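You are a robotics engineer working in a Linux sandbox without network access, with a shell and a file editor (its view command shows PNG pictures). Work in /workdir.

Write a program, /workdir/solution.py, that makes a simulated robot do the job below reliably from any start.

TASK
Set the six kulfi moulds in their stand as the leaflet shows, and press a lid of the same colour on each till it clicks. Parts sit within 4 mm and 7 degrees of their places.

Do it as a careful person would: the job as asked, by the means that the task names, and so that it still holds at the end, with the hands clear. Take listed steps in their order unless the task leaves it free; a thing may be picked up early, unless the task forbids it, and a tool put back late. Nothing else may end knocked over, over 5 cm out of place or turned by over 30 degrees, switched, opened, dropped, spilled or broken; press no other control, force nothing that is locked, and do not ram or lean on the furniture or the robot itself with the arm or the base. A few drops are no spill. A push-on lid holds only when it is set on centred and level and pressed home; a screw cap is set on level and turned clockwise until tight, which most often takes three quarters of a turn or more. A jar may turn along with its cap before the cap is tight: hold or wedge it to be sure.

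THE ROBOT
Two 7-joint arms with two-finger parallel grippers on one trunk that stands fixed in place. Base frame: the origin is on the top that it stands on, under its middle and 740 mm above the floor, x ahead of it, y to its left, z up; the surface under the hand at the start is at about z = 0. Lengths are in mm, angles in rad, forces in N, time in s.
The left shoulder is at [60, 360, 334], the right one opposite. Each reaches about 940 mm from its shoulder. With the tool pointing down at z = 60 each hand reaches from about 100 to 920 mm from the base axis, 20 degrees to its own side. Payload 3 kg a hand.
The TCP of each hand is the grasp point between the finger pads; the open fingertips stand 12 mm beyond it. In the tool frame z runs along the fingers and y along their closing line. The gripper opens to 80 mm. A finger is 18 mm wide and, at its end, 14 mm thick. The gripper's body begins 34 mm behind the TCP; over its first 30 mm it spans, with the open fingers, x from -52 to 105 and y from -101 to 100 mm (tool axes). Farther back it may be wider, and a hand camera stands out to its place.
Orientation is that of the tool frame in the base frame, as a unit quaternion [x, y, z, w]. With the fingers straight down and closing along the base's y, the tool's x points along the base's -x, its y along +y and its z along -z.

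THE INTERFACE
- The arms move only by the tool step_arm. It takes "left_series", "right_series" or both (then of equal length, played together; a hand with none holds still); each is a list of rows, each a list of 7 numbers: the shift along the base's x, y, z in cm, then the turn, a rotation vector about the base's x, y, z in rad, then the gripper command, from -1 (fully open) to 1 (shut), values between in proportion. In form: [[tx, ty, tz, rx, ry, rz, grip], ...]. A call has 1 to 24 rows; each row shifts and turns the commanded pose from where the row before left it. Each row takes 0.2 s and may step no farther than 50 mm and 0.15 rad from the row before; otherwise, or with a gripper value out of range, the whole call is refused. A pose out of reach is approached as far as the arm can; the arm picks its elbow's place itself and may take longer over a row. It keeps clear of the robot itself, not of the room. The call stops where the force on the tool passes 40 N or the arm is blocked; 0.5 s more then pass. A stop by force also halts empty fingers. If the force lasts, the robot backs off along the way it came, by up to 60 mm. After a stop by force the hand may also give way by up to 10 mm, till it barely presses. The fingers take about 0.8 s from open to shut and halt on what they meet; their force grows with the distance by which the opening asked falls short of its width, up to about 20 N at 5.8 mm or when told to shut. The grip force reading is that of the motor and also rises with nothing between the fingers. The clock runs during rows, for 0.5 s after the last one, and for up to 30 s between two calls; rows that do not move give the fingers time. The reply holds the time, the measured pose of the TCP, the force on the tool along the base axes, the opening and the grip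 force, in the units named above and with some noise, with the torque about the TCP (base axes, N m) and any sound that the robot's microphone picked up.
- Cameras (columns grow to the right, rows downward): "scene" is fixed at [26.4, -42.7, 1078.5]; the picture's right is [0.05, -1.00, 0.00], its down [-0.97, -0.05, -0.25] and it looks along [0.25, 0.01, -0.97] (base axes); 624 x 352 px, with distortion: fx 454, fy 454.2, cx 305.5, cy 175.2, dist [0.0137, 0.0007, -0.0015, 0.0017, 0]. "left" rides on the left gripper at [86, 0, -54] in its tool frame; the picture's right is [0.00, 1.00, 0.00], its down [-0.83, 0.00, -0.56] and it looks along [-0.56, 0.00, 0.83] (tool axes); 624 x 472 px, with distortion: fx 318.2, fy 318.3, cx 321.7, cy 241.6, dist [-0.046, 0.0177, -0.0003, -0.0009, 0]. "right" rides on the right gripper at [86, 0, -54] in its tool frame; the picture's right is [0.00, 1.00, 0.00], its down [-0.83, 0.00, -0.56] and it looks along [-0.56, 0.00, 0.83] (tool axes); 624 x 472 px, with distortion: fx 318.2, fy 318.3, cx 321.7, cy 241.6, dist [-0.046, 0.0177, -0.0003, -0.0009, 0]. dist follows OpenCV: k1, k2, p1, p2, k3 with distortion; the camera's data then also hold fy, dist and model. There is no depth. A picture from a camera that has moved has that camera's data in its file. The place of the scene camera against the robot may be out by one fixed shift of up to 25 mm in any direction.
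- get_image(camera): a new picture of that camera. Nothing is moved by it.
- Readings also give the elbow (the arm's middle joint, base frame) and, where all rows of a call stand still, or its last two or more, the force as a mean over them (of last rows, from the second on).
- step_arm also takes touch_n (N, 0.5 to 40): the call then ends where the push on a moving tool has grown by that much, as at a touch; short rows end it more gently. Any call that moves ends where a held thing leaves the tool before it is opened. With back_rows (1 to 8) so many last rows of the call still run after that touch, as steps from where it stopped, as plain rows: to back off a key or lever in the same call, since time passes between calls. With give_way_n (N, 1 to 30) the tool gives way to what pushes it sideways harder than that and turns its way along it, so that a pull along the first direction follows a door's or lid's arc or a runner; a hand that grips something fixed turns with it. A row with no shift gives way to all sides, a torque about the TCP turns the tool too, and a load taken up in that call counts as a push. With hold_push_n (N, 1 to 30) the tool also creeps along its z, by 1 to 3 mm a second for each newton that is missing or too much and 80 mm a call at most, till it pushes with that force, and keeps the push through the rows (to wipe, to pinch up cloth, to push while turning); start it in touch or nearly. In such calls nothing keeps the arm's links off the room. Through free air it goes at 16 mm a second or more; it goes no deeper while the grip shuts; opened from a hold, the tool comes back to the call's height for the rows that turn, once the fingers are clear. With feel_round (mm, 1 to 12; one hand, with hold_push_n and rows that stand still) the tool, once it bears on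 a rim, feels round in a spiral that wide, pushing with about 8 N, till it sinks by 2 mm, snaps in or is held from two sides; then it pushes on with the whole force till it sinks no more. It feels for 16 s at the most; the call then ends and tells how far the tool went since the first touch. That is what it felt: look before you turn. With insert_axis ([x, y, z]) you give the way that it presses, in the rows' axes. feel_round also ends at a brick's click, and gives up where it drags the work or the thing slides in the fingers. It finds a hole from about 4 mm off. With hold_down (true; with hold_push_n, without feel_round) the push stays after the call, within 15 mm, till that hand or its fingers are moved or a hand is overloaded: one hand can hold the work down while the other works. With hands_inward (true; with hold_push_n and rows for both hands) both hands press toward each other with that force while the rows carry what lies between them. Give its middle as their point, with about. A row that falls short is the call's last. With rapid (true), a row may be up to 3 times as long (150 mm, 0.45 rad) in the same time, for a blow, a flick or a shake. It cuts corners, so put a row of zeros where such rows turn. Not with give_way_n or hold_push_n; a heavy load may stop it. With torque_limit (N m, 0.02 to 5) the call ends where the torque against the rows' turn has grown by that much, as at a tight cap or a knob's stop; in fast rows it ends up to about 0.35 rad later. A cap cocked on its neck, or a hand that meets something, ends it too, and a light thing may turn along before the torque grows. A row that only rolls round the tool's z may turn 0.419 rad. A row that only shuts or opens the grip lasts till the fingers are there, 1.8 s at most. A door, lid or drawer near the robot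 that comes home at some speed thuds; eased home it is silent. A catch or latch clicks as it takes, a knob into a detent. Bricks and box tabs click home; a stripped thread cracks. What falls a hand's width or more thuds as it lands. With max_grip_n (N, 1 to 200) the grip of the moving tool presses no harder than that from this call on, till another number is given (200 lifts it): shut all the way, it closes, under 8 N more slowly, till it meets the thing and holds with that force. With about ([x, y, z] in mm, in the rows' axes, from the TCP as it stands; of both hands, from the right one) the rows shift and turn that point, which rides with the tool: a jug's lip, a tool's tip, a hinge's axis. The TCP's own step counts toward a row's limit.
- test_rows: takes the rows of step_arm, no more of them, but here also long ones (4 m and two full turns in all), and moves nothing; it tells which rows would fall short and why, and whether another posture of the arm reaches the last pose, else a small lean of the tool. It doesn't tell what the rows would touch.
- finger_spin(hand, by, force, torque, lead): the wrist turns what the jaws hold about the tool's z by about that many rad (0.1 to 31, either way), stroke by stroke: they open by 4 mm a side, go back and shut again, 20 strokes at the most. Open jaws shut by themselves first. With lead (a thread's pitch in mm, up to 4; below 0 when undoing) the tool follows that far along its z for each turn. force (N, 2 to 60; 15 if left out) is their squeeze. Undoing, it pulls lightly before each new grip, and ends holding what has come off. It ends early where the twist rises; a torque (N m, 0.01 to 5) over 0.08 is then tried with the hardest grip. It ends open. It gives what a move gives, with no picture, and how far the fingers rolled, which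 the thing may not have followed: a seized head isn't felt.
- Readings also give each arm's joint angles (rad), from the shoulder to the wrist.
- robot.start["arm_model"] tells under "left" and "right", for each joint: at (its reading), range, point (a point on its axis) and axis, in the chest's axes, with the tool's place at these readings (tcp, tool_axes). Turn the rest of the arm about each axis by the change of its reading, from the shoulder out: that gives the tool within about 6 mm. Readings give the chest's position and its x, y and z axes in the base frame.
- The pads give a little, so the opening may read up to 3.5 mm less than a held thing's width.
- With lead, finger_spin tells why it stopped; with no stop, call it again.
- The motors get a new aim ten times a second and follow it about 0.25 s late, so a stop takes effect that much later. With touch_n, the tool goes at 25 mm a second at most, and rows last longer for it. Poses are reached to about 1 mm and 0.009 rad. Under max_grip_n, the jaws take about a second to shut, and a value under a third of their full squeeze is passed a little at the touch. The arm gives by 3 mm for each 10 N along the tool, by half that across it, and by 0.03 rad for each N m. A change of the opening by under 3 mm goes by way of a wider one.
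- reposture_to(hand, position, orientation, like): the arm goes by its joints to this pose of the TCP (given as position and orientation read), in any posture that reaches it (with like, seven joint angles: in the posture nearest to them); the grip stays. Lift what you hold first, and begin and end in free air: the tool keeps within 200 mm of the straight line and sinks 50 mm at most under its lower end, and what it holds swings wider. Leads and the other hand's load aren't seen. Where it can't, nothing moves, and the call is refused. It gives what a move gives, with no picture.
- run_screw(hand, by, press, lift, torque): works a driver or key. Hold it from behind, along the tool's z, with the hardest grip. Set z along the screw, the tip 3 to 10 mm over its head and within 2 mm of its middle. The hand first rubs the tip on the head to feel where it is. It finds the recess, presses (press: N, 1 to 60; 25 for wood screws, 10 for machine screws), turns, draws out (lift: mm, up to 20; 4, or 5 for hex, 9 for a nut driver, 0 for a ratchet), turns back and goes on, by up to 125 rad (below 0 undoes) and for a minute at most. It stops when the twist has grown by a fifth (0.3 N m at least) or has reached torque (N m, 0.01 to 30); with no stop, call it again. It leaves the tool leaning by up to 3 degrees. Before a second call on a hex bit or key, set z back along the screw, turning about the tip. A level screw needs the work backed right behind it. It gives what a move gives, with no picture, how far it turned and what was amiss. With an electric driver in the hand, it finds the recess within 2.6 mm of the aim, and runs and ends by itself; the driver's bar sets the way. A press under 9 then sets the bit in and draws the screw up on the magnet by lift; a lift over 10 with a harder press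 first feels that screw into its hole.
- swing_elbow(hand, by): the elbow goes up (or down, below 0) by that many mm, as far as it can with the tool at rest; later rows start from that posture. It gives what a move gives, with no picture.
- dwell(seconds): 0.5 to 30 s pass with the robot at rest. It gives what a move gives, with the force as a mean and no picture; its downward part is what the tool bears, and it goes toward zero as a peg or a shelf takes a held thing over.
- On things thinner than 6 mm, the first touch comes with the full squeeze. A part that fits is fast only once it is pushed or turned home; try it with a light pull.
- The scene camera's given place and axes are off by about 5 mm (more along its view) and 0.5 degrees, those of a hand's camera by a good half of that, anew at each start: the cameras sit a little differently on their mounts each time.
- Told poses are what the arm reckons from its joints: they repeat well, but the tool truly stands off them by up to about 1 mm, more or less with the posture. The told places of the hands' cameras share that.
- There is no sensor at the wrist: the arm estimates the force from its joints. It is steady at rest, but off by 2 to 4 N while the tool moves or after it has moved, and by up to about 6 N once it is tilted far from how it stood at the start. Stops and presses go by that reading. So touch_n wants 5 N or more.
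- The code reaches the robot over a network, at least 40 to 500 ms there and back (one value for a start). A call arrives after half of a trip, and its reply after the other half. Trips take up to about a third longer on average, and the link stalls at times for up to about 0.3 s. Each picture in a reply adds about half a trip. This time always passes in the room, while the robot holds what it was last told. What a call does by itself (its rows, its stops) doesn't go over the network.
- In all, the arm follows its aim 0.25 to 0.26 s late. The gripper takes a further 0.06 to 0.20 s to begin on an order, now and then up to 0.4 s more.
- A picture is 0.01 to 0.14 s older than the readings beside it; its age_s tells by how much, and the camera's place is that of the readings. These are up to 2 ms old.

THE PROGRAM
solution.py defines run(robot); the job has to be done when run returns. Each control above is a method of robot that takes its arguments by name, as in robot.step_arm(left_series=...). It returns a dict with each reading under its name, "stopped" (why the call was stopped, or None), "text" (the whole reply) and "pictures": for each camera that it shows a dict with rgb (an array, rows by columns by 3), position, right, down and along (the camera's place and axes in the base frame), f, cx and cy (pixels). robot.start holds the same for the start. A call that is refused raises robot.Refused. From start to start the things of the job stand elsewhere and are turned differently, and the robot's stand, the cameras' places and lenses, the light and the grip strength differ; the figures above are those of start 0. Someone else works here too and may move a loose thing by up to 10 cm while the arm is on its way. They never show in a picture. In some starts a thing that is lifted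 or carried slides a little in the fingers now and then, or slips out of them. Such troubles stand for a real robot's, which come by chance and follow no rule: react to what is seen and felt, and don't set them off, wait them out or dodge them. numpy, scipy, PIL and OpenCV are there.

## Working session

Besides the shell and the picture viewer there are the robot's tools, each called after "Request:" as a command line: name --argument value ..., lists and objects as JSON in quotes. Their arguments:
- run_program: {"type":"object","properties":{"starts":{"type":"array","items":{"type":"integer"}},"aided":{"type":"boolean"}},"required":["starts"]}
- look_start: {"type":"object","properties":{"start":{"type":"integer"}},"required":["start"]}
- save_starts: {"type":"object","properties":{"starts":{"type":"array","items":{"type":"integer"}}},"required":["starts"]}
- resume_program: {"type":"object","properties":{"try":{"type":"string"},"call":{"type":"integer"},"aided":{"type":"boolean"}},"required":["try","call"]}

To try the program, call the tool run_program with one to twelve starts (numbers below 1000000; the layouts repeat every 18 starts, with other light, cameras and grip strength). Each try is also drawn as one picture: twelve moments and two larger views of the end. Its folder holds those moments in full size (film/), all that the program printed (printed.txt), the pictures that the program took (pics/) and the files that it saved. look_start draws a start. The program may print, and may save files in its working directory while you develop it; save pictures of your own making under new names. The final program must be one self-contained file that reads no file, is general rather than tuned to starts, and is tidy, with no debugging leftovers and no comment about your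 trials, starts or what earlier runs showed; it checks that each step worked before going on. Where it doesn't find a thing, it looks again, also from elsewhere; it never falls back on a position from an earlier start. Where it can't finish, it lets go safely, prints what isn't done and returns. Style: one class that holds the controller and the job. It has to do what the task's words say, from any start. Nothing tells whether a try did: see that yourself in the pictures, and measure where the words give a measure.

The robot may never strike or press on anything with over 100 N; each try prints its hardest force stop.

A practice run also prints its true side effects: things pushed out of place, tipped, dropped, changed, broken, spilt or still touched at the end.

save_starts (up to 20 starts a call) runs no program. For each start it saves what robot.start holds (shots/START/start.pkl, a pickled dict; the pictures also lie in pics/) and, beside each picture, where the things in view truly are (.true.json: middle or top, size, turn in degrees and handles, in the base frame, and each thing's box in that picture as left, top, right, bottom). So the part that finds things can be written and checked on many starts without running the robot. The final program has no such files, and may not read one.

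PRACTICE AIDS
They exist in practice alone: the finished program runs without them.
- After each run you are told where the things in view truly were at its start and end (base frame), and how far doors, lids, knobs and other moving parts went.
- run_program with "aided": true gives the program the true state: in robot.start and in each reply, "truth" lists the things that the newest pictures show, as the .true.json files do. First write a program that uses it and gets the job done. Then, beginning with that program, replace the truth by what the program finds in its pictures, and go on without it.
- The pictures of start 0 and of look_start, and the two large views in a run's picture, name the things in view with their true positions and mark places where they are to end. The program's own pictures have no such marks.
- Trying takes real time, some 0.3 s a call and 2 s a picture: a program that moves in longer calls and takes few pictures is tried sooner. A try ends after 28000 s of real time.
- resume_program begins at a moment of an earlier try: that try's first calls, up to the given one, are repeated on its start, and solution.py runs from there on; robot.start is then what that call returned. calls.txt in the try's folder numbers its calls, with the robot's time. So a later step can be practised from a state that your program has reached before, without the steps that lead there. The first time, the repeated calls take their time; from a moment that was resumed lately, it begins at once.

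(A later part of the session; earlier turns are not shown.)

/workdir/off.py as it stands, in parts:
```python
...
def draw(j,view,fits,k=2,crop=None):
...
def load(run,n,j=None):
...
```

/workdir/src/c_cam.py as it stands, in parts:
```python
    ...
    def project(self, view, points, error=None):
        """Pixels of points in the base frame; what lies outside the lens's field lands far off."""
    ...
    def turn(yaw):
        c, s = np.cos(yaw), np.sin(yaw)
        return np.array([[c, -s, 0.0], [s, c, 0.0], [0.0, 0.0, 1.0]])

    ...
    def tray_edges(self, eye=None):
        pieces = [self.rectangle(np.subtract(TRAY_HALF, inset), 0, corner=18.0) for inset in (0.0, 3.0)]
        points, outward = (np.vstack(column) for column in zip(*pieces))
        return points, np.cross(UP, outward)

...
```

View /workdir/runs/028_start93/film.png

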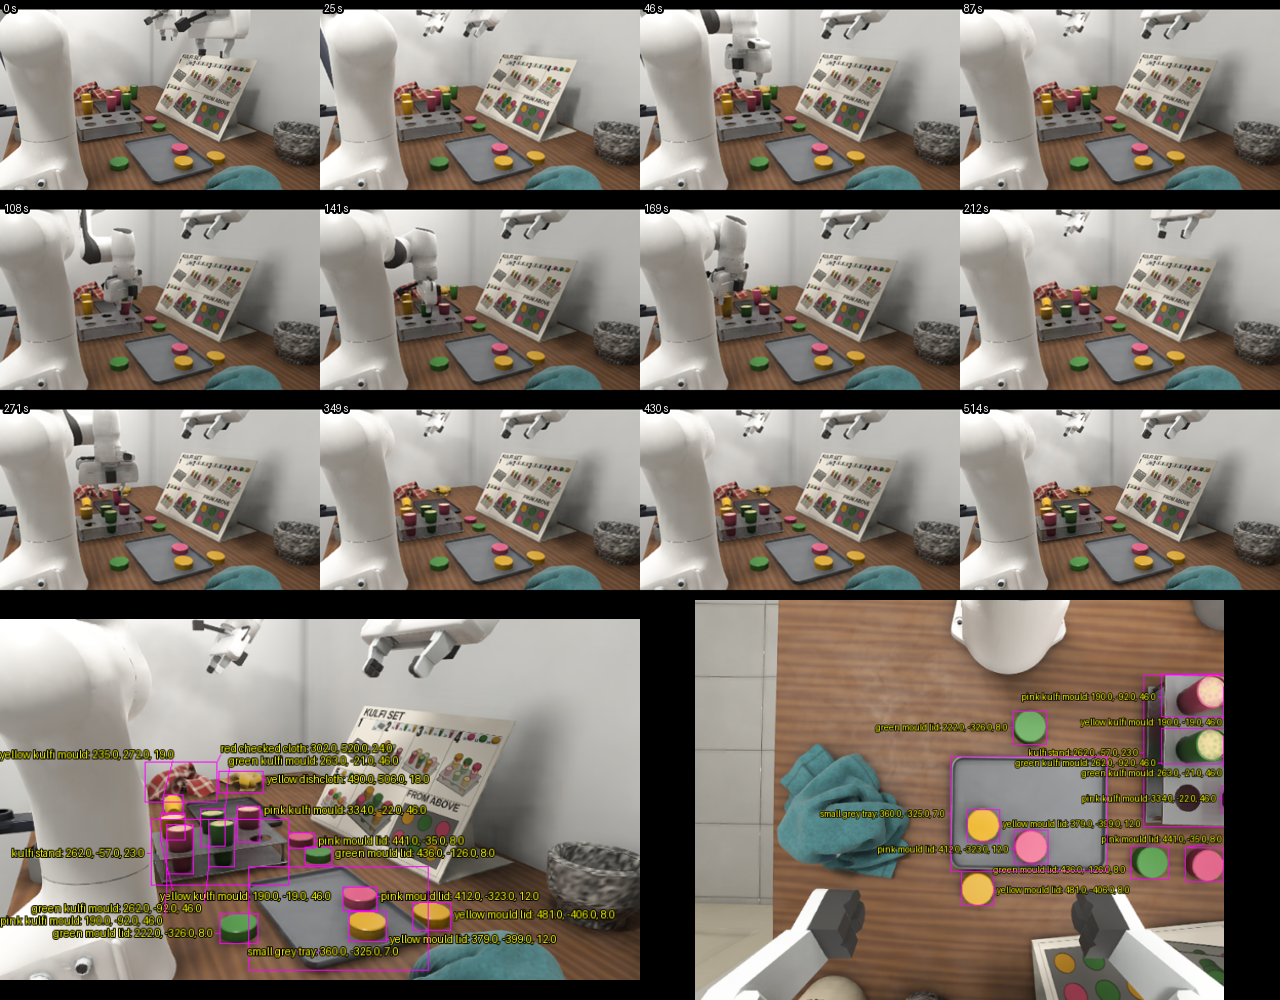

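```bash
cd /workdir && grep -n "survey\|==== step" runs/028_start93/log.txt | cut -c1-60 | tail -18; awk '$2>268 && $2<330' runs/028_start93/calls.txt | tr '\n' ';' | cut -c1-1500; python - <<'EOF'
from off import *
import glob
n=len(glob.glob('runs/028_start93/view*.pkl'))
ims=[]
for k in (n-7,n-4):
    j,v=load('028_start93',k)
    p=[p for p in j.parts if p.kind=='mould'][0]
    im=draw(j,v,[],k=1)
    im=np.ascontiguousarray(im)
    for t in j.trays:
        pts=t[:3]+j.tray_edges()[0]@j.turn(t[3]).T
        for q in j.project(v,pts): cv2.circle(im,tuple(int(x) for x in q),1,(0,0,255),-1)
    ims.append(im)
cv2.imwrite('/tmp/a.png',np.hstack(ims))
EOF
```

```text
45:[  62.2] ==== step (0, 'mould')
71:[ 112.9] ==== step (1, 'mould')
98:[ 146.0] ==== step (2, 'mould')
124:[ 177.8] ==== step (3, 'mould')
210:[ 221.2] survey 70 [('mould', 'pink', [383, 249, 82]), (
211:[ 221.2] ==== step (4, 'mould')
236:[ 267.3] ==== step (5, 'mould')
261:[ 298.8] ==== step (3, 'mould')
343:[ 333.8] survey 61 [('lid', 'green', [222, -325, 16]), (
344:[ 333.8] ==== step (3, 'mould')
469:[ 375.0] survey 57 [('lid', 'green', [436, -126, 16]), (
470:[ 375.0] ==== step (3, 'mould')
589:[ 412.8] survey 55 [('lid', 'green', [223, -326, 16]), (
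590:[ 412.8] ==== step (3, 'mould')
768:[ 454.6] survey 49 [('lid', 'green', [222, -326, 16]), (
769:[ 454.6] ==== step (3, 'mould')
849:[ 494.6] survey 42 [('lid', 'green', [434, -126, 16]), (
850:[ 494.6] ==== step (3, 'mould')
146 271.3 s test_rows;147 274.2 s step_arm;148 274.4 s get_image;149 279.5 s step_arm;150 279.7 s get_image;151 282.3 s step_arm;152 284.0 s step_arm;153 284.4 s test_rows;154 288.1 s step_arm;155 288.4 s get_image;156 289.8 s step_arm;157 291.3 s step_arm;158 293.8 s step_arm;159 295.8 s step_arm;160 297.1 s step_arm;161 298.8 s step_arm;162 299.1 s get_image;163 299.8 s test_rows;164 304.9 s step_arm;165 307.2 s reposture_to;166 307.5 s test_rows;167 307.8 s test_rows;168 308.1 s test_rows;169 308.3 s test_rows;170 308.6 s test_rows;171 308.8 s test_rows;172 309.1 s test_rows;173 309.4 s test_rows;174 310.5 s step_arm;175 311.4 s step_arm;176 313.4 s step_arm;177 313.6 s get_image;178 316.0 s step_arm;179 316.2 s get_image;180 318.1 s step_arm;181 318.3 s get_image;182 320.8 s step_arm;183 321.0 s get_image;184 322.4 s step_arm;185 324.5 s step_arm;186 324.7 s get_image;187 327.2 s step_arm;188 327.4 s get_image;189 329.3 s step_arm;190 329.5 s get_image;
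```

View /tmp/a.png

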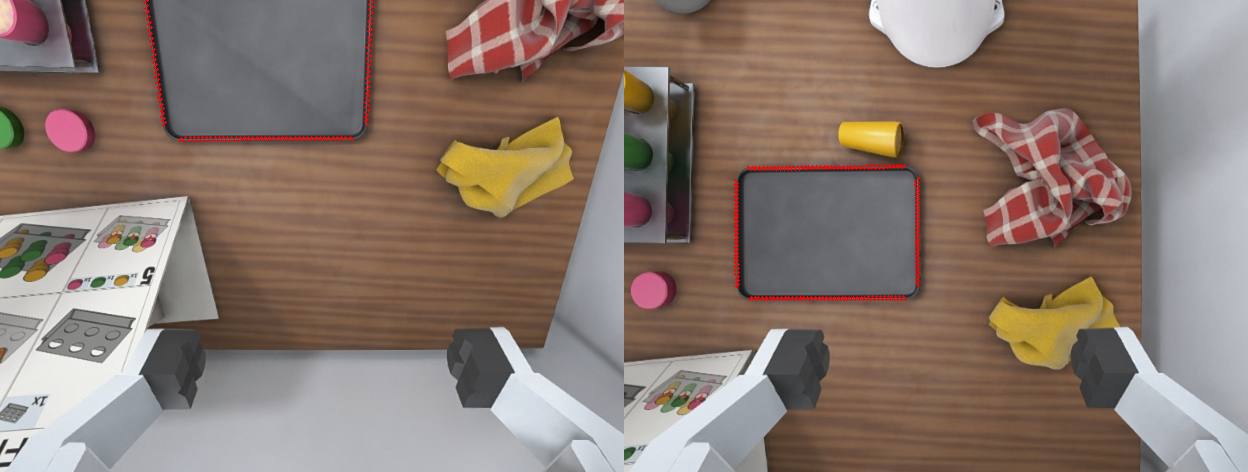

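```bash
cd /workdir && ls && cat build.sh && wc -l src/*.py
```

```text
__pycache__
base.py
build.sh
debug_tail.py
diag.py
diag2.py
diag3.py
drop_tail.py
ed.py
err0.pkl
exp_tail.py
final_v1.py
geo.py
lay.py
mont.py
nr.py
off.py
pics
runs
shots
solution.py
src
src_v1
src_v2
src_v3
start0
surv.py
t1.py
t10.py
t11.py
t12.py
t13.py
t14.py
t15.py
t2.py
t20.py
t21.py
t22.py
t23.py
t24.py
t3.py
t30.py
t31.py
t32.py
t33.py
t34.py
t35.py
t36.py
t37.py
t38.py
t4.py
t40.py
t41.py
t42.py
t43.py
t44.py
t45.py
t46.py
t47.py
t48.py
t5.py
t50.py
t51.py
t52.py
t53.py
t54.py
t55.py
t56.py
t57.py
t58.py
t59.py
t6.py
t60.py
t61.py
t62.py
t7.py
t8.py
t9.py
v
#!/bin/sh
cd /workdir; cat src/*.py > solution.py
[ "$1" = final ] || cat debug_tail.py >> solution.py
[ "$1" = drop ] && cat drop_tail.py >> solution.py
python -m py_compile solution.py && wc -l solution.py
   88 src/a_head.py
  121 src/b_arms.py
  305 src/c_cam.py
  153 src/d_parts.py
   72 src/e_table.py
  164 src/f_plan.py
  108 src/g_survey.py
  415 src/h_job.py
 1426 total
```

```bash
cd /workdir && cat src/a_head.py src/b_arms.py
```

```text
"""Set six kulfi moulds in their stand as the leaflet shows, and press their lids on.

The hand cameras survey the table and read the leaflet. Each part is then fetched, measured in
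the fingers, set in its place by sight and touch, and looked at once more.

Lengths are in mm. A tool pose is (x, y, z, yaw, pitch, roll); at no pitch and roll the fingers
point down, and a positive pitch raises the camera's side.
"""
import itertools
from collections import Counter
from contextlib import suppress
from types import SimpleNamespace as Record

import cv2
import numpy as np
from scipy import ndimage
from scipy.optimize import least_squares
from scipy.spatial import KDTree
from scipy.spatial.transform import Rotation

UP = np.array([0.0, 0.0, 1.0])
RISE = np.array([0.0, 0.0, 1.0, 0.0, 0.0, 0.0])

# The set. A part's origin is the middle of its top, and its z runs up its axis.
COLOURS = {"yellow": (33, 62, 0.36), "green": (70, 165, 0.14), "pink": (305, 357, 0.16)}  # hues, least saturation
PROFILE = {"mould": ((21.5, 0.0), (22.6, -1.0), (16.2, -78.0)),
           "lid": ((24.0, 0.0), (25.5, -1.7), (25.5, -16.5))}
MOUTH, FILLING = (20.6, 0.0), (20.5, -2.9)  # inside a mould
HEIGHT = {"mould": 78.0, "lid": 16.5}
RADIUS = {"mould": 22.5, "lid": 25.5}
SEATED = {"mould": 85.0, "lid": 90.5}
ATTITUDES = {"mould": ((0.0, 1), (0.4, 8), (0.9, 16), (1.49, 24)),  # tilts, and in how many directions
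             "lid": ((0.0, 1), (0.4, 6), (0.9, 10), (1.57, 16))}
STAND_HALF, STAND_TOP, PLATE, HOLE_RADIUS = (112.0, 74.0), 46.0, 2.0, 20.7
HOLES = [(u, v) for v in (36.0, -36.0) for u in (72.0, 0.0, -72.0)]
PLACES = [f"{row} {column}" for row in ("back", "front") for column in ("right", "middle", "left")]

# What else is on the table.
TRAY_HALF, TRAY_FLOOR, TRAY_RIM = (125.0, 90.0), 4.0, 13.0
LEAFLET_HALF, LEAFLET_HEIGHT, LEAFLET_DEPTH, LEAFLET_LEAN = 210.0, 265.0, 193.0, 0.53
DISCS = [(0.0, y, z) for z in (86.5, 42.0) for y in (-171.7, -127.0, -82.3)]  # the leaflet's picture of HOLES
TABLE = (100.0, 740.0, -700.0, 700.0)
SPACE = np.moveaxis(np.mgrid[100:820:10.0, -760:760:10.0, 0:140:15.0], 0, -1)  # where other things may stand

# The robot.
SIDE = {"left": 1.0, "right": -1.0}
OTHER = {"left": "right", "right": "left"}
SHOULDER, UPPER_ARM, FOREARM = np.array([60.0, 360.0, 334.0]), 326.6, 392.8
HAND_BOXES = [((-34, -103, -100), (34, 103, -33)), ((30, -22, -100), (108, 22, -46)),
              ((-52, -60, -100), (-30, 60, -42)), ((-70, -70, -270), (50, 70, -100))]
HIGH = 350.0
POSTURE = [0.0, -0.27, 0.0, 2.28, 0.0, 1.73, 0.0]  # the joints of a parked arm
MEETING = (400.0, 0.0, 320.0)  # where one hand passes a part to the other
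MEETING_POSTURE = {"left": [0.6, -0.25, -0.55, 2.7, 1.55, 1.35, 1.45],
                   "right": [0.6, -0.25, -0.55, 2.7, 1.55, 1.35, -0.15]}
PITCHES = (0.0, 0.2, -0.2, 0.35, -0.45, 0.5, 0.65, -0.7, 0.8, 1.0, 1.15)  # of the tool against a part's axis
CROSS_PITCHES = (1.3, 1.5, 1.75, -1.0, -1.25, -1.5, -1.75)  # these only serve to move a part that lies on its side
RESTS = {"mould": (0.0, 0.2, 1.49), "lid": (0.0, 0.25, 0.5, 0.8, 1.1)}  # tilts at which a part may be let go
VIEWPOINTS = [(480, 330, 0.25), (450, 60, 0.15), (400, 140, 0.6), (390, 420, 0.6)]  # x, y to the side, pitch
GRIP_DEPTH = {"mould": 12.0, "lid": 2.0}
OPENING = {"mould": 64.0, "lid": 68.0}
HOVER = {"mould": 165.0, "lid": 120.0}
MISSES, TRIES = 2, 7  # with one hold on a part, and at one step


class KulfiJob:
    """The controller of both arms and their cameras, and the job itself."""

    class Setback(Exception):
        """A step did not go as planned."""

    def __init__(self, robot):
        self.robot = robot
        self.reading = robot.start
        self.heard = []
        self.grip = dict.fromkeys(SIDE, -1.0)
        self.mounts = {hand: self.set_up_camera(hand) for hand in SIDE}
        self.stand = None
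        self.leaflet = None
        self.trays = []
        self.clutter = np.ones(SPACE.shape[:3], bool)
        self.parts = []
        self.seated = {}
        self.clicked = set()
        self.held = None
        self.failures = []
        self.surveys = 0

    # ------------------------------------------------------------------ arms

    @staticmethod
    def tool_axes(pose):
        return Rotation.from_euler("ZXY", (pose[3], pose[5], np.pi + pose[4])).as_matrix()

    @staticmethod
    def azimuth(hand, point):
        return np.arctan2(point[1] - SIDE[hand] * SHOULDER[1], point[0] - SHOULDER[0])

    def unwound(self, hand, point, yaw):
        """The yaw, give or take whole turns, that lies within the wrist's range at this point."""
        middle = self.azimuth(hand, point) - SIDE[hand] * np.pi / 4
        return middle + (yaw - middle + np.pi) % (2 * np.pi) - np.pi

    def pose_of(self, hand, tcp, tool):
        yaw, roll, pitch = Rotation.from_matrix(tool).as_euler("ZXY")
        return np.array([*tcp, self.unwound(hand, tcp, yaw), pitch % (2 * np.pi) - np.pi, roll])

    def pose(self, hand):
        tool = Rotation.from_quat(self.reading[f"{hand}_orientation"]).as_matrix()
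        return self.pose_of(hand, self.reading[f"{hand}_position"], tool)

    def gap(self, hand):
        return float(self.reading[f"{hand}_finger_gap"])

    @staticmethod
    def spaced(start, goals, step, swing):
        """Poses along the straight lines through the goals, no farther apart than step and swing."""
        poses = []
        for goal in goals:
            change = goal - start
            count = int(max(np.linalg.norm(change[:3]) / step, np.abs(change[3:]).sum() / swing)) + 1
            poses += [start + change * k / count for k in range(1, count + 1)]
            start = goal
        return poses

    def rows(self, hand, start, poses):
        rows = []
        for a, b in zip([start, *poses], poses):
            turn = Rotation.from_matrix(self.tool_axes(b) @ self.tool_axes(a).T).as_rotvec()
            rows.append([float(value) for value in (*(b[:3] - a[:3]) / 10, *turn, self.grip[hand])])
        return rows

    def send(self, hand, rows, **options):
        """Play rows on one arm; tell why it stopped early, if it did."""
        for first in range(0, len(rows), 24):
            self.reading = self.robot.step_arm(**{f"{hand}_series": rows[first:first + 24]}, **options)
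            if self.reading.get("heard"):
                self.heard.append(str(self.reading["heard"]))
            if self.reading["stopped"]:
                return self.reading["stopped"]
        return None

    def glide(self, hand, goals, step=45.0, **options):
        """Move through the goals in straight lines, resting at each; tell why it stopped, if it did."""
        start, poses = self.pose(hand), []
        for a, b in zip([start, *goals], goals):
            poses += self.spaced(a, [b], step, 0.145) + [b]
        return self.send(hand, self.rows(hand, start, poses), **options)

    def move(self, hand, goals, **options):
        """Move through free air."""
        stopped = self.glide(hand, goals, **options)
        pose = self.pose(hand)
        askew = np.abs(self.tool_axes(pose) - self.tool_axes(goals[-1])).max()
        if stopped or np.linalg.norm((pose - goals[-1])[:3]) > 8 or askew > 0.06:
            raise self.Setback(f"the {hand} hand didn't arrive: {stopped or 'out of reach'}")

    def settle(self, hand, goal, tolerance):
        """Move a short way, and correct until the tool stands right over the goal."""
        self.move(hand, [goal], step=15.0)
        for _ in range(5):
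            miss = goal - self.pose(hand)
            if np.linalg.norm(miss[:2]) < tolerance:
                break
            self.move(hand, [goal - 0.3 * miss])

    def swing(self, hand, tcp, tool, posture):
        """Go by the joints to a pose high over the table; tell whether the arm got there."""
        try:
            self.reading = self.robot.reposture_to(hand=hand, position=tcp.tolist(), like=posture,
                                                   orientation=Rotation.from_matrix(tool).as_quat().tolist())
        except self.robot.Refused:
            return False
        return np.linalg.norm(self.pose(hand)[:3] - tcp) < 8

    def tool_at(self, hand, joints):
        """The TCP and the tool's axes at these joint angles."""
        model = self.robot.start["arm_model"][hand]
        tcp, tool = np.array(model["tcp"]), np.array(model["tool_axes"]).T
        for k, point in reversed(list(enumerate(model["point"]))):
            turn = Rotation.from_rotvec((joints[k] - model["at"][k]) * np.array(model["axis"][k])).as_matrix()
            tcp, tool = point + turn @ (tcp - point), turn @ tool
        return tcp + self.reading["chest position"], tool

    def unwind(self, hand):
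        """Go to the parked posture in short legs: first with the shoulder and elbow, which lifts the hand."""
        joints = np.multiply(self.reading[f"{hand}_joint angles"], (1, 1, 1, 1, 0.95, 0.95, 1))
        stages = [joints, [*POSTURE[:4], *joints[4:]], [*POSTURE[:5], min(joints[5], 0.0), POSTURE[6]], POSTURE]
        for a, b in zip(stages, stages[1:]):
            for posture in np.linspace(a, b, 4)[1:]:
                self.swing(hand, *self.tool_at(hand, posture), posture.tolist())

    def set_fingers(self, hand, gap):
        self.grip[hand] = 1 - gap / 40
        pose = self.pose(hand)
        self.send(hand, self.rows(hand, pose, [pose]))

    def in_reach(self, hand, goals):
        """Whether the robot says that it can follow this way."""
        start = self.pose(hand)
        poses = self.spaced(start, goals, 120.0, 0.6)
        if len(poses) > 24:
            return False
        try:
            reply = self.robot.test_rows(**{f"{hand}_series": self.rows(hand, start, poses)})
        except self.robot.Refused:
            return False
        return "fall short" not in reply["text"]
```

```bash
cd /workdir && cat src/f_plan.py src/g_survey.py
```

```text
    # ------------------------------------------------------------------ keeping clear

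    def hole_centre(self, hole, z):
        return np.array([*self.stand[:2], z]) + self.turn(self.stand[3]) @ (*HOLES[hole], 0)

    def floor_at(self, point):
        """The height of what lies under a point: a tray's floor, or the table."""
        inside = [np.all(np.abs((point - tray[:3]) @ self.turn(tray[3]))[:2] < TRAY_HALF) for tray in self.trays]
        return TRAY_FLOOR if any(inside) else 0.0

    def obstacles(self, hand, but=()):
        """Points on all that the hand has to miss, each with the room to leave round it, and on the clutter."""
        columns = [(0, 0, 0), *(SHOULDER * (1, side, 0) for side in SIDE.values())]
        pieces = [(self.ring(65, z, 24)[0] + foot, 10.0) for foot in columns for z in range(0, 400, 25)]
        other = self.viewpoint(OTHER[hand], *VIEWPOINTS[-1])
        for low, high in HAND_BOXES:
            local = list(itertools.product(*(np.linspace(a, b, 5) for a, b in zip(low, high))))
            pieces.append((other[:3] + np.array(local) @ self.tool_axes(other).T, 25.0))
        if self.leaflet:
            pieces.append((self.leaflet_points(), 14.0))
        for tray in self.trays:
            rim = self.rectangle(np.subtract(TRAY_HALF, 3), -4, corner=4.0, step=4.0)[0]
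            pieces.append((tray[:3] + rim @ self.turn(tray[3]).T, 5.0))
        if self.stand is not None:
            plate = [self.rectangle(np.subtract(STAND_HALF, inset), z, corner=0.0, step=6.0)[0]
                     for inset, z in ((0, -42), (0, -28), (0, -14), (0, -2), (15, -2), (35, -2), (55, -2))]
            pieces.append((self.stand[:3] + np.vstack(plate) @ self.turn(self.stand[3]).T, 4.0))
        for part in self.known_parts():
            if not any(part is spared for spared in but):
                (r0, z0), (r1, z1) = PROFILE[part.kind][1:]
                rings = [self.ring(r0 + share * (r1 - r0), z0 + share * (z1 - z0), 30)[0]
                         for share in np.linspace(0, 1, int(HEIGHT[part.kind] / 12) + 2)]
                pieces.append((part.origin + np.vstack(rings + [self.ring(11, -1, 8)[0]]) @ part.axes.T, 2.0))
        solid = np.vstack([points for points, _ in pieces])
        return Record(points=solid, tree=KDTree(solid), clutter=self.clutter_points(),
                      room=np.concatenate([np.full(len(points), room) for points, room in pieces]))

    def crowding(self, world, pose, gap, load=None):
        """How tight it is round the hand and its load at a pose: 0 with ample room, infinite in touch."""
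        tool = self.tool_axes(pose)
        boxes = [(pose[:3], tool, low, high, 4.0) for low, high in HAND_BOXES]
        for sign in (1, -1):
            for width, out, z0, z1 in ((9, 14, -9, 12), (11, 22, -20, -9), (13, 30, -34, -20)):
                y0, y1 = sorted((sign * min(gap / 2, 25), sign * (gap / 2 + out)))  # with the way that they shut
                boxes.append((pose[:3], tool, (-width, y0, z0), (width, y1, z1), 0.0))
        if load:
            radius, carried = RADIUS[load.kind], self.carried(load, pose)
            boxes.append((carried.origin, carried.axes, (-radius, -radius, -HEIGHT[load.kind]), (radius, radius, 0), 0))
        near = np.linalg.norm(world.points - (pose[:3] - 90 * tool[:, 2]), axis=1) < 240
        clutter = world.clutter[np.linalg.norm(world.clutter - (pose[:3] - 50 * tool[:, 2]), axis=1) < 160]
        points, room, cost = np.vstack([world.points[near], clutter]), world.room[near], 0.0
        for origin, axes, low, high, margin in boxes:
            local = (points - origin) @ axes
            beyond = np.maximum(low - local, local - high)
            distance = np.linalg.norm(np.maximum(beyond, 0), axis=1) + np.minimum(beyond.max(1), 0) - margin
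            clearance = np.min(distance[:len(room)] - room, initial=np.inf)
            if clearance < 0 or origin[2] + np.minimum(axes[2] * low, axes[2] * high).sum() < margin:
                return np.inf
            cost += max(0.0, 1 - clearance / (12 + 4 * margin)) ** 2
            cost += max(0.0, 1.5 - np.min(distance[len(room):], initial=np.inf) / 8)
        return cost

    def screening(self, hand, world, pose, part):
        """How much stands between the hand's camera at a pose and a part: from 0 to 1."""
        eye = pose[:3] + self.tool_axes(pose) @ self.mounts[hand].place
        line = np.linspace(part.origin + 15 * UP, eye, 12)
        return max(0.0, 1 - world.tree.query(line)[0].min() / 20)

    def strain(self, hand, pose):
        """How near the arm is to the ends of its range at a pose: 0 at ease, infinite beyond them."""
        along = self.tool_axes(pose)[:, 2]
        flange = pose[:3] - 207 * along - SHOULDER * (1, SIDE[hand], 1)
        outward = flange - (flange @ along) * along
        wrist = flange - 88 * outward / np.linalg.norm(outward)
        span = np.linalg.norm(wrist)
        forearm = np.arccos(min(1.0, (span ** 2 + FOREARM ** 2 - UPPER_ARM ** 2) / (2 * span * FOREARM))) + 0.21
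        bend = np.arccos(wrist @ along / span) - forearm
        twist = SIDE[hand] * (pose[3] - self.azimuth(hand, pose))
        slack = np.array([(span - 203) / 60, (705 - span) / 60, (bend + 0.5) / 0.35, (twist + 3.45) / 0.6,
                          (1.9 - twist) / 0.5, (SIDE[hand] * pose[1] + 400) / 200, (wrist[2] + 185) / 40])
        return np.inf if slack.min() < 0 else np.sum(np.maximum(0, 1 - slack) ** 2) + 0.02 * twist ** 2

    @staticmethod
    def alike(a, b):
        return np.linalg.norm((a - b)[:2]) < 70 and np.abs(a - b)[3:] @ (1, 3, 3) < 0.5

    def trouble(self, hand, world, poses, gap, load=None):
        """The cost of the worst of these poses, and more where something went wrong before."""
        worst = max(self.strain(hand, pose) for pose in poses)
        for pose in poses[::-1]:
            if worst < np.inf:
                worst = max(worst, self.strain(hand, pose) + self.crowding(world, pose, gap, load))
        return worst + 1.5 * sum(side == hand and self.alike(pose, poses[-1]) for side, pose in self.failures)

    def yaws(self, hand, point):
        return self.azimuth(hand, point) + SIDE[hand] * np.radians(np.arange(-190, 101, 10))

    def routes(self, hand, world, goal):
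        """Clear ways to a pose, each a list of poses: the straight one first, then by way of a corner."""
        start, gap = self.pose(hand), max(self.gap(hand), 40 * (1 - self.grip[hand]))
        ways = [[goal]]
        for z in (max(start[2], goal[2]), 200.0, HIGH):
            up, over = (pose + max(0.0, z - pose[2]) * RISE for pose in (start, goal))
            ways.append([up, over, goal])
            for x, share in itertools.product((290.0, 350.0, 410.0, 470.0), (0.2, 0.5, 0.8)):
                corner = np.r_[x, (up + share * (over - up))[1:]]
                ways.append([up, corner, over, goal])
                ways.append([up, np.r_[corner[:3], up[3:]], np.r_[corner[:3], over[3:]], over, goal])
        ways = [[b for a, b in zip([start, *way], way) if np.abs(b - a).max() > 1e-6] or [goal] for way in ways]
        ways.sort(key=lambda way: np.linalg.norm(np.diff([start, *way], axis=0) * (1, 1, 1, 60, 60, 60), axis=1).sum())
        ends = max(self.crowding(world, pose, gap, self.held) for pose in (start, goal))
        for allowed in (min(ends, 3.0) + 0.4, 1e3):
            for way in ways:
                poses = self.spaced(start, way, 25.0, 0.25)
                if all(self.strain(hand, pose) < np.inf for pose in poses[2:]) and all(
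                        self.crowding(world, pose, gap, self.held) <= allowed for pose in poses):
                    yield way

    def try_travel(self, hand, poses):
        """Go to the first of these poses, if there is a clear way and the arm can follow the rest too."""
        self.park(OTHER[hand])
        for way in itertools.islice(self.routes(hand, self.obstacles(hand), poses[0]), 2):
            if self.in_reach(hand, way + poses[1:]):
                self.move(hand, way)
                return True
        return False

    def travel(self, hand, choices):
        if not any(self.try_travel(hand, poses) for poses in choices):
            raise self.Setback(f"the {hand} hand has no clear way")

    def viewpoint(self, hand, x, y, pitch):
        return np.array([x, SIDE[hand] * y, HIGH, 0.0, pitch, 0.0])

    def park(self, hand):
        """Take a hand up and to its own side, with its elbow on top."""
        home, start = self.viewpoint(hand, *VIEWPOINTS[-1]), self.pose(hand)
        if np.linalg.norm((start - home)[:3]) < 20:
            return
        joints = self.reading[f"{hand}_joint angles"]
        wound = abs(joints[2]) > 1.0 or abs(joints[4]) > 2.0
        if start[2] < MEETING[2] - 40:
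            goal = self.viewpoint(hand, *VIEWPOINTS[-2]) if wound else home
            ways = itertools.islice(self.routes(hand, self.obstacles(hand), goal), 4)
            way = next((way for way in ways if self.in_reach(hand, way)), None)
            if way:
                self.move(hand, way)
            else:
                self.glide(hand, [np.r_[start[:2], HIGH, start[3:]]])
                wound = True
        if wound or abs(start[4]) + abs(start[5]) > 1.2:
            if not self.swing(hand, home[:3], self.tool_axes(home), POSTURE):
                self.unwind(hand)
        if np.linalg.norm((self.pose(hand) - home)[:3]) > 20:
            self.move(hand, [home])

    def best_few(self, options, count=5):
        """The cheapest of some (cost, poses), leaving out those much like a cheaper one."""
        chosen = []
        for cost, poses in sorted(options, key=lambda option: option[0]):
            if cost < np.inf and not any(self.alike(poses[-1], other[-1]) for _, other in chosen):
                chosen.append((cost, poses))
        return chosen[:count]

    # ------------------------------------------------------------------ getting to know the table

    def look_round(self):
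        """Pictures from high over the table, from other places each time."""
        shift = [(0, 0, 0), (-30, 70, 0), (25, -50, 0), (-45, -90, -0.1)][self.surveys % 4]
        self.surveys += 1
        views = []
        for hand in sorted(SIDE, key=lambda hand: SIDE[hand] * self.pose(hand)[1]):
            self.park(hand)
        for hand in SIDE:
            for x, y, pitch in np.add(VIEWPOINTS, shift):
                self.move(hand, [self.viewpoint(hand, x, min(y, 450), pitch)])
                view = self.look(hand)
                carrying = self.held and self.held.hand == hand
                views.append(self.without(view, [self.carried(self.held)] if carrying else []))
            self.park(hand)
        return views

    def note_stand(self, values):
        """Keep the stand's pose, and move the parts that sit in it along."""
        stand = np.array([values[0], values[1], STAND_TOP, values[3]])
        for part in self.seated.values():
            part.origin = stand[:3] + self.turn(stand[3] - self.stand[3]) @ (part.origin - self.stand[:3])
        self.stand = stand

    def find_stand(self, views):
        """Its back row stays the one that it was, and is at first the far one."""
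        heading = -np.pi / 2 if self.stand is None else self.stand[3]
        fits = [self.find_level(view, self.filled_stand_edges, STAND_TOP, 2.0, heading) for view in views]
        best = max(fits, key=lambda fit: fit.support * fit.seen)
        if best.support * best.seen < 0.45:
            raise self.Setback("the stand isn't to be seen")
        self.note_stand(best.values)

    def find_trays(self, views):
        stand, fits = self.block(self.stand, np.add(STAND_HALF, 4)), []
        for view in (self.without(view, self.known_parts(), [stand]) for view in views):
            fits.append(self.find_level(view, self.tray_edges, TRAY_RIM, 0.3))
            fits += [self.fit(view, self.tray_edges, self.level_place, tray, (5, 5, 0.3, 0.03)) for tray in self.trays]
        self.trays = []
        for fit in sorted(fits, key=lambda fit: -fit.support * fit.seen):
            apart = all(np.linalg.norm((fit.values - tray)[:2]) > 170 for tray in self.trays)
            if apart and fit.support > 0.45 and fit.seen > 0.5:
                self.trays.append(fit.values)

    def calibrate(self, hand):
        """Look at the stand with the wrist turned three ways, which shows how the camera sits."""
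        self.park(OTHER[hand])
        views, world = [], self.obstacles(hand)
        for twist in (1.5, 0.0, -1.5):
            yaw = self.azimuth(hand, self.stand) + SIDE[hand] * twist
            poses = [np.array([*self.stand[:2], z, yaw, pitch, 0.0]) for z in (190, 240, 300) for pitch in (0.0, 0.4)]
            self.travel(hand, [[pose] for pose in poses if self.trouble(hand, world, [pose], 80.0) < 2.0])
            views.append(self.look(hand))
        for span in ((10, 10, 10, 0.03), (3, 3, 3, 0.01), (2, 2, 1, 0.01)):
            fits = [(view, self.fit(view, self.stand_edges, self.level_place, self.stand, span)) for view in views]
            if min(fit.support for _, fit in fits) < 0.45:
                self.mounts[hand].error = np.zeros(6)
                raise self.Setback("the stand isn't where it was")
            (x, y, yaw), misfit = self.adjust_mount(hand, fits)
            self.note_stand((x, y, STAND_TOP, yaw))
        if misfit > 0.6:
            self.mounts[hand].error = np.zeros(6)
            raise self.Setback(f"the {hand} camera's views of the stand disagree")
        self.mounts[hand].known = True

    def find_parts(self, views):
        """Find the loose parts, and note those that have come to sit in their places."""
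        for hole, view in itertools.product(self.clicked, views):
            if (hole, "lid") not in self.seated:
                with suppress(self.Setback):
                    self.sight_seated(view, hole, "lid", (3, 3, 1), least=0.6)
        self.parts = self.locate_parts([self.without(view, self.seated.values()) for view in views])
        for kind, colour in itertools.product(PROFILE, COLOURS):
            for _ in range(2 - sum((part.kind, part.colour) == (kind, colour)
                                   for part in filter(None, [*self.known_parts(), self.held]))):
                stray = self.find_stray([self.without(view, self.known_parts()) for view in views], kind, colour)
                self.parts += [stray] if stray else []
        for hole, part in itertools.product(range(len(HOLES)), self.parts):
            miss = part.origin - self.hole_centre(hole, SEATED["mould"])
            if self.suits(part, hole, "mould") and np.linalg.norm(miss[:2]) < 7 and abs(miss[2]) < 9:
                part.origin, part.axes = part.origin - miss, np.eye(3)
                self.seated[hole, "mould"] = part
        self.parts = [part for part in self.parts if not any(part is other for other in self.seated.values())]

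    def survey(self):
        """Find the leaflet, the stand, the trays and the loose parts, and what else is in the way."""
        views = self.look_round()
        leaflets = [leaflet for leaflet in map(self.read_leaflet, views) if leaflet and leaflet.support > 0.5
                    and sorted(leaflet.colours) == sorted(2 * list(COLOURS))]
        self.leaflet = max(leaflets, key=lambda leaflet: leaflet.support * leaflet.seen, default=self.leaflet)
        if not self.leaflet:
            raise self.Setback("the leaflet can't be read")
        views = [self.without(view, bodies=[self.leaflet_points()]) for view in views]
        self.find_stand([view for view in views if self.eye(view)[1][2, 2] < -0.98])
        for hand in SIDE:
            if not self.mounts[hand].known:
                self.calibrate(hand)
        self.find_parts(views)
        self.find_trays(views)
        for part in self.parts:
            level = self.floor_at(part.origin) + HEIGHT[part.kind]
            if part.axes[2, 2] > 0.99 and abs(part.origin[2] - level) < 5:
                part.origin[2] = level
        self.clutter[:] = True
        for view in views:
            self.carve_clutter(view)
```

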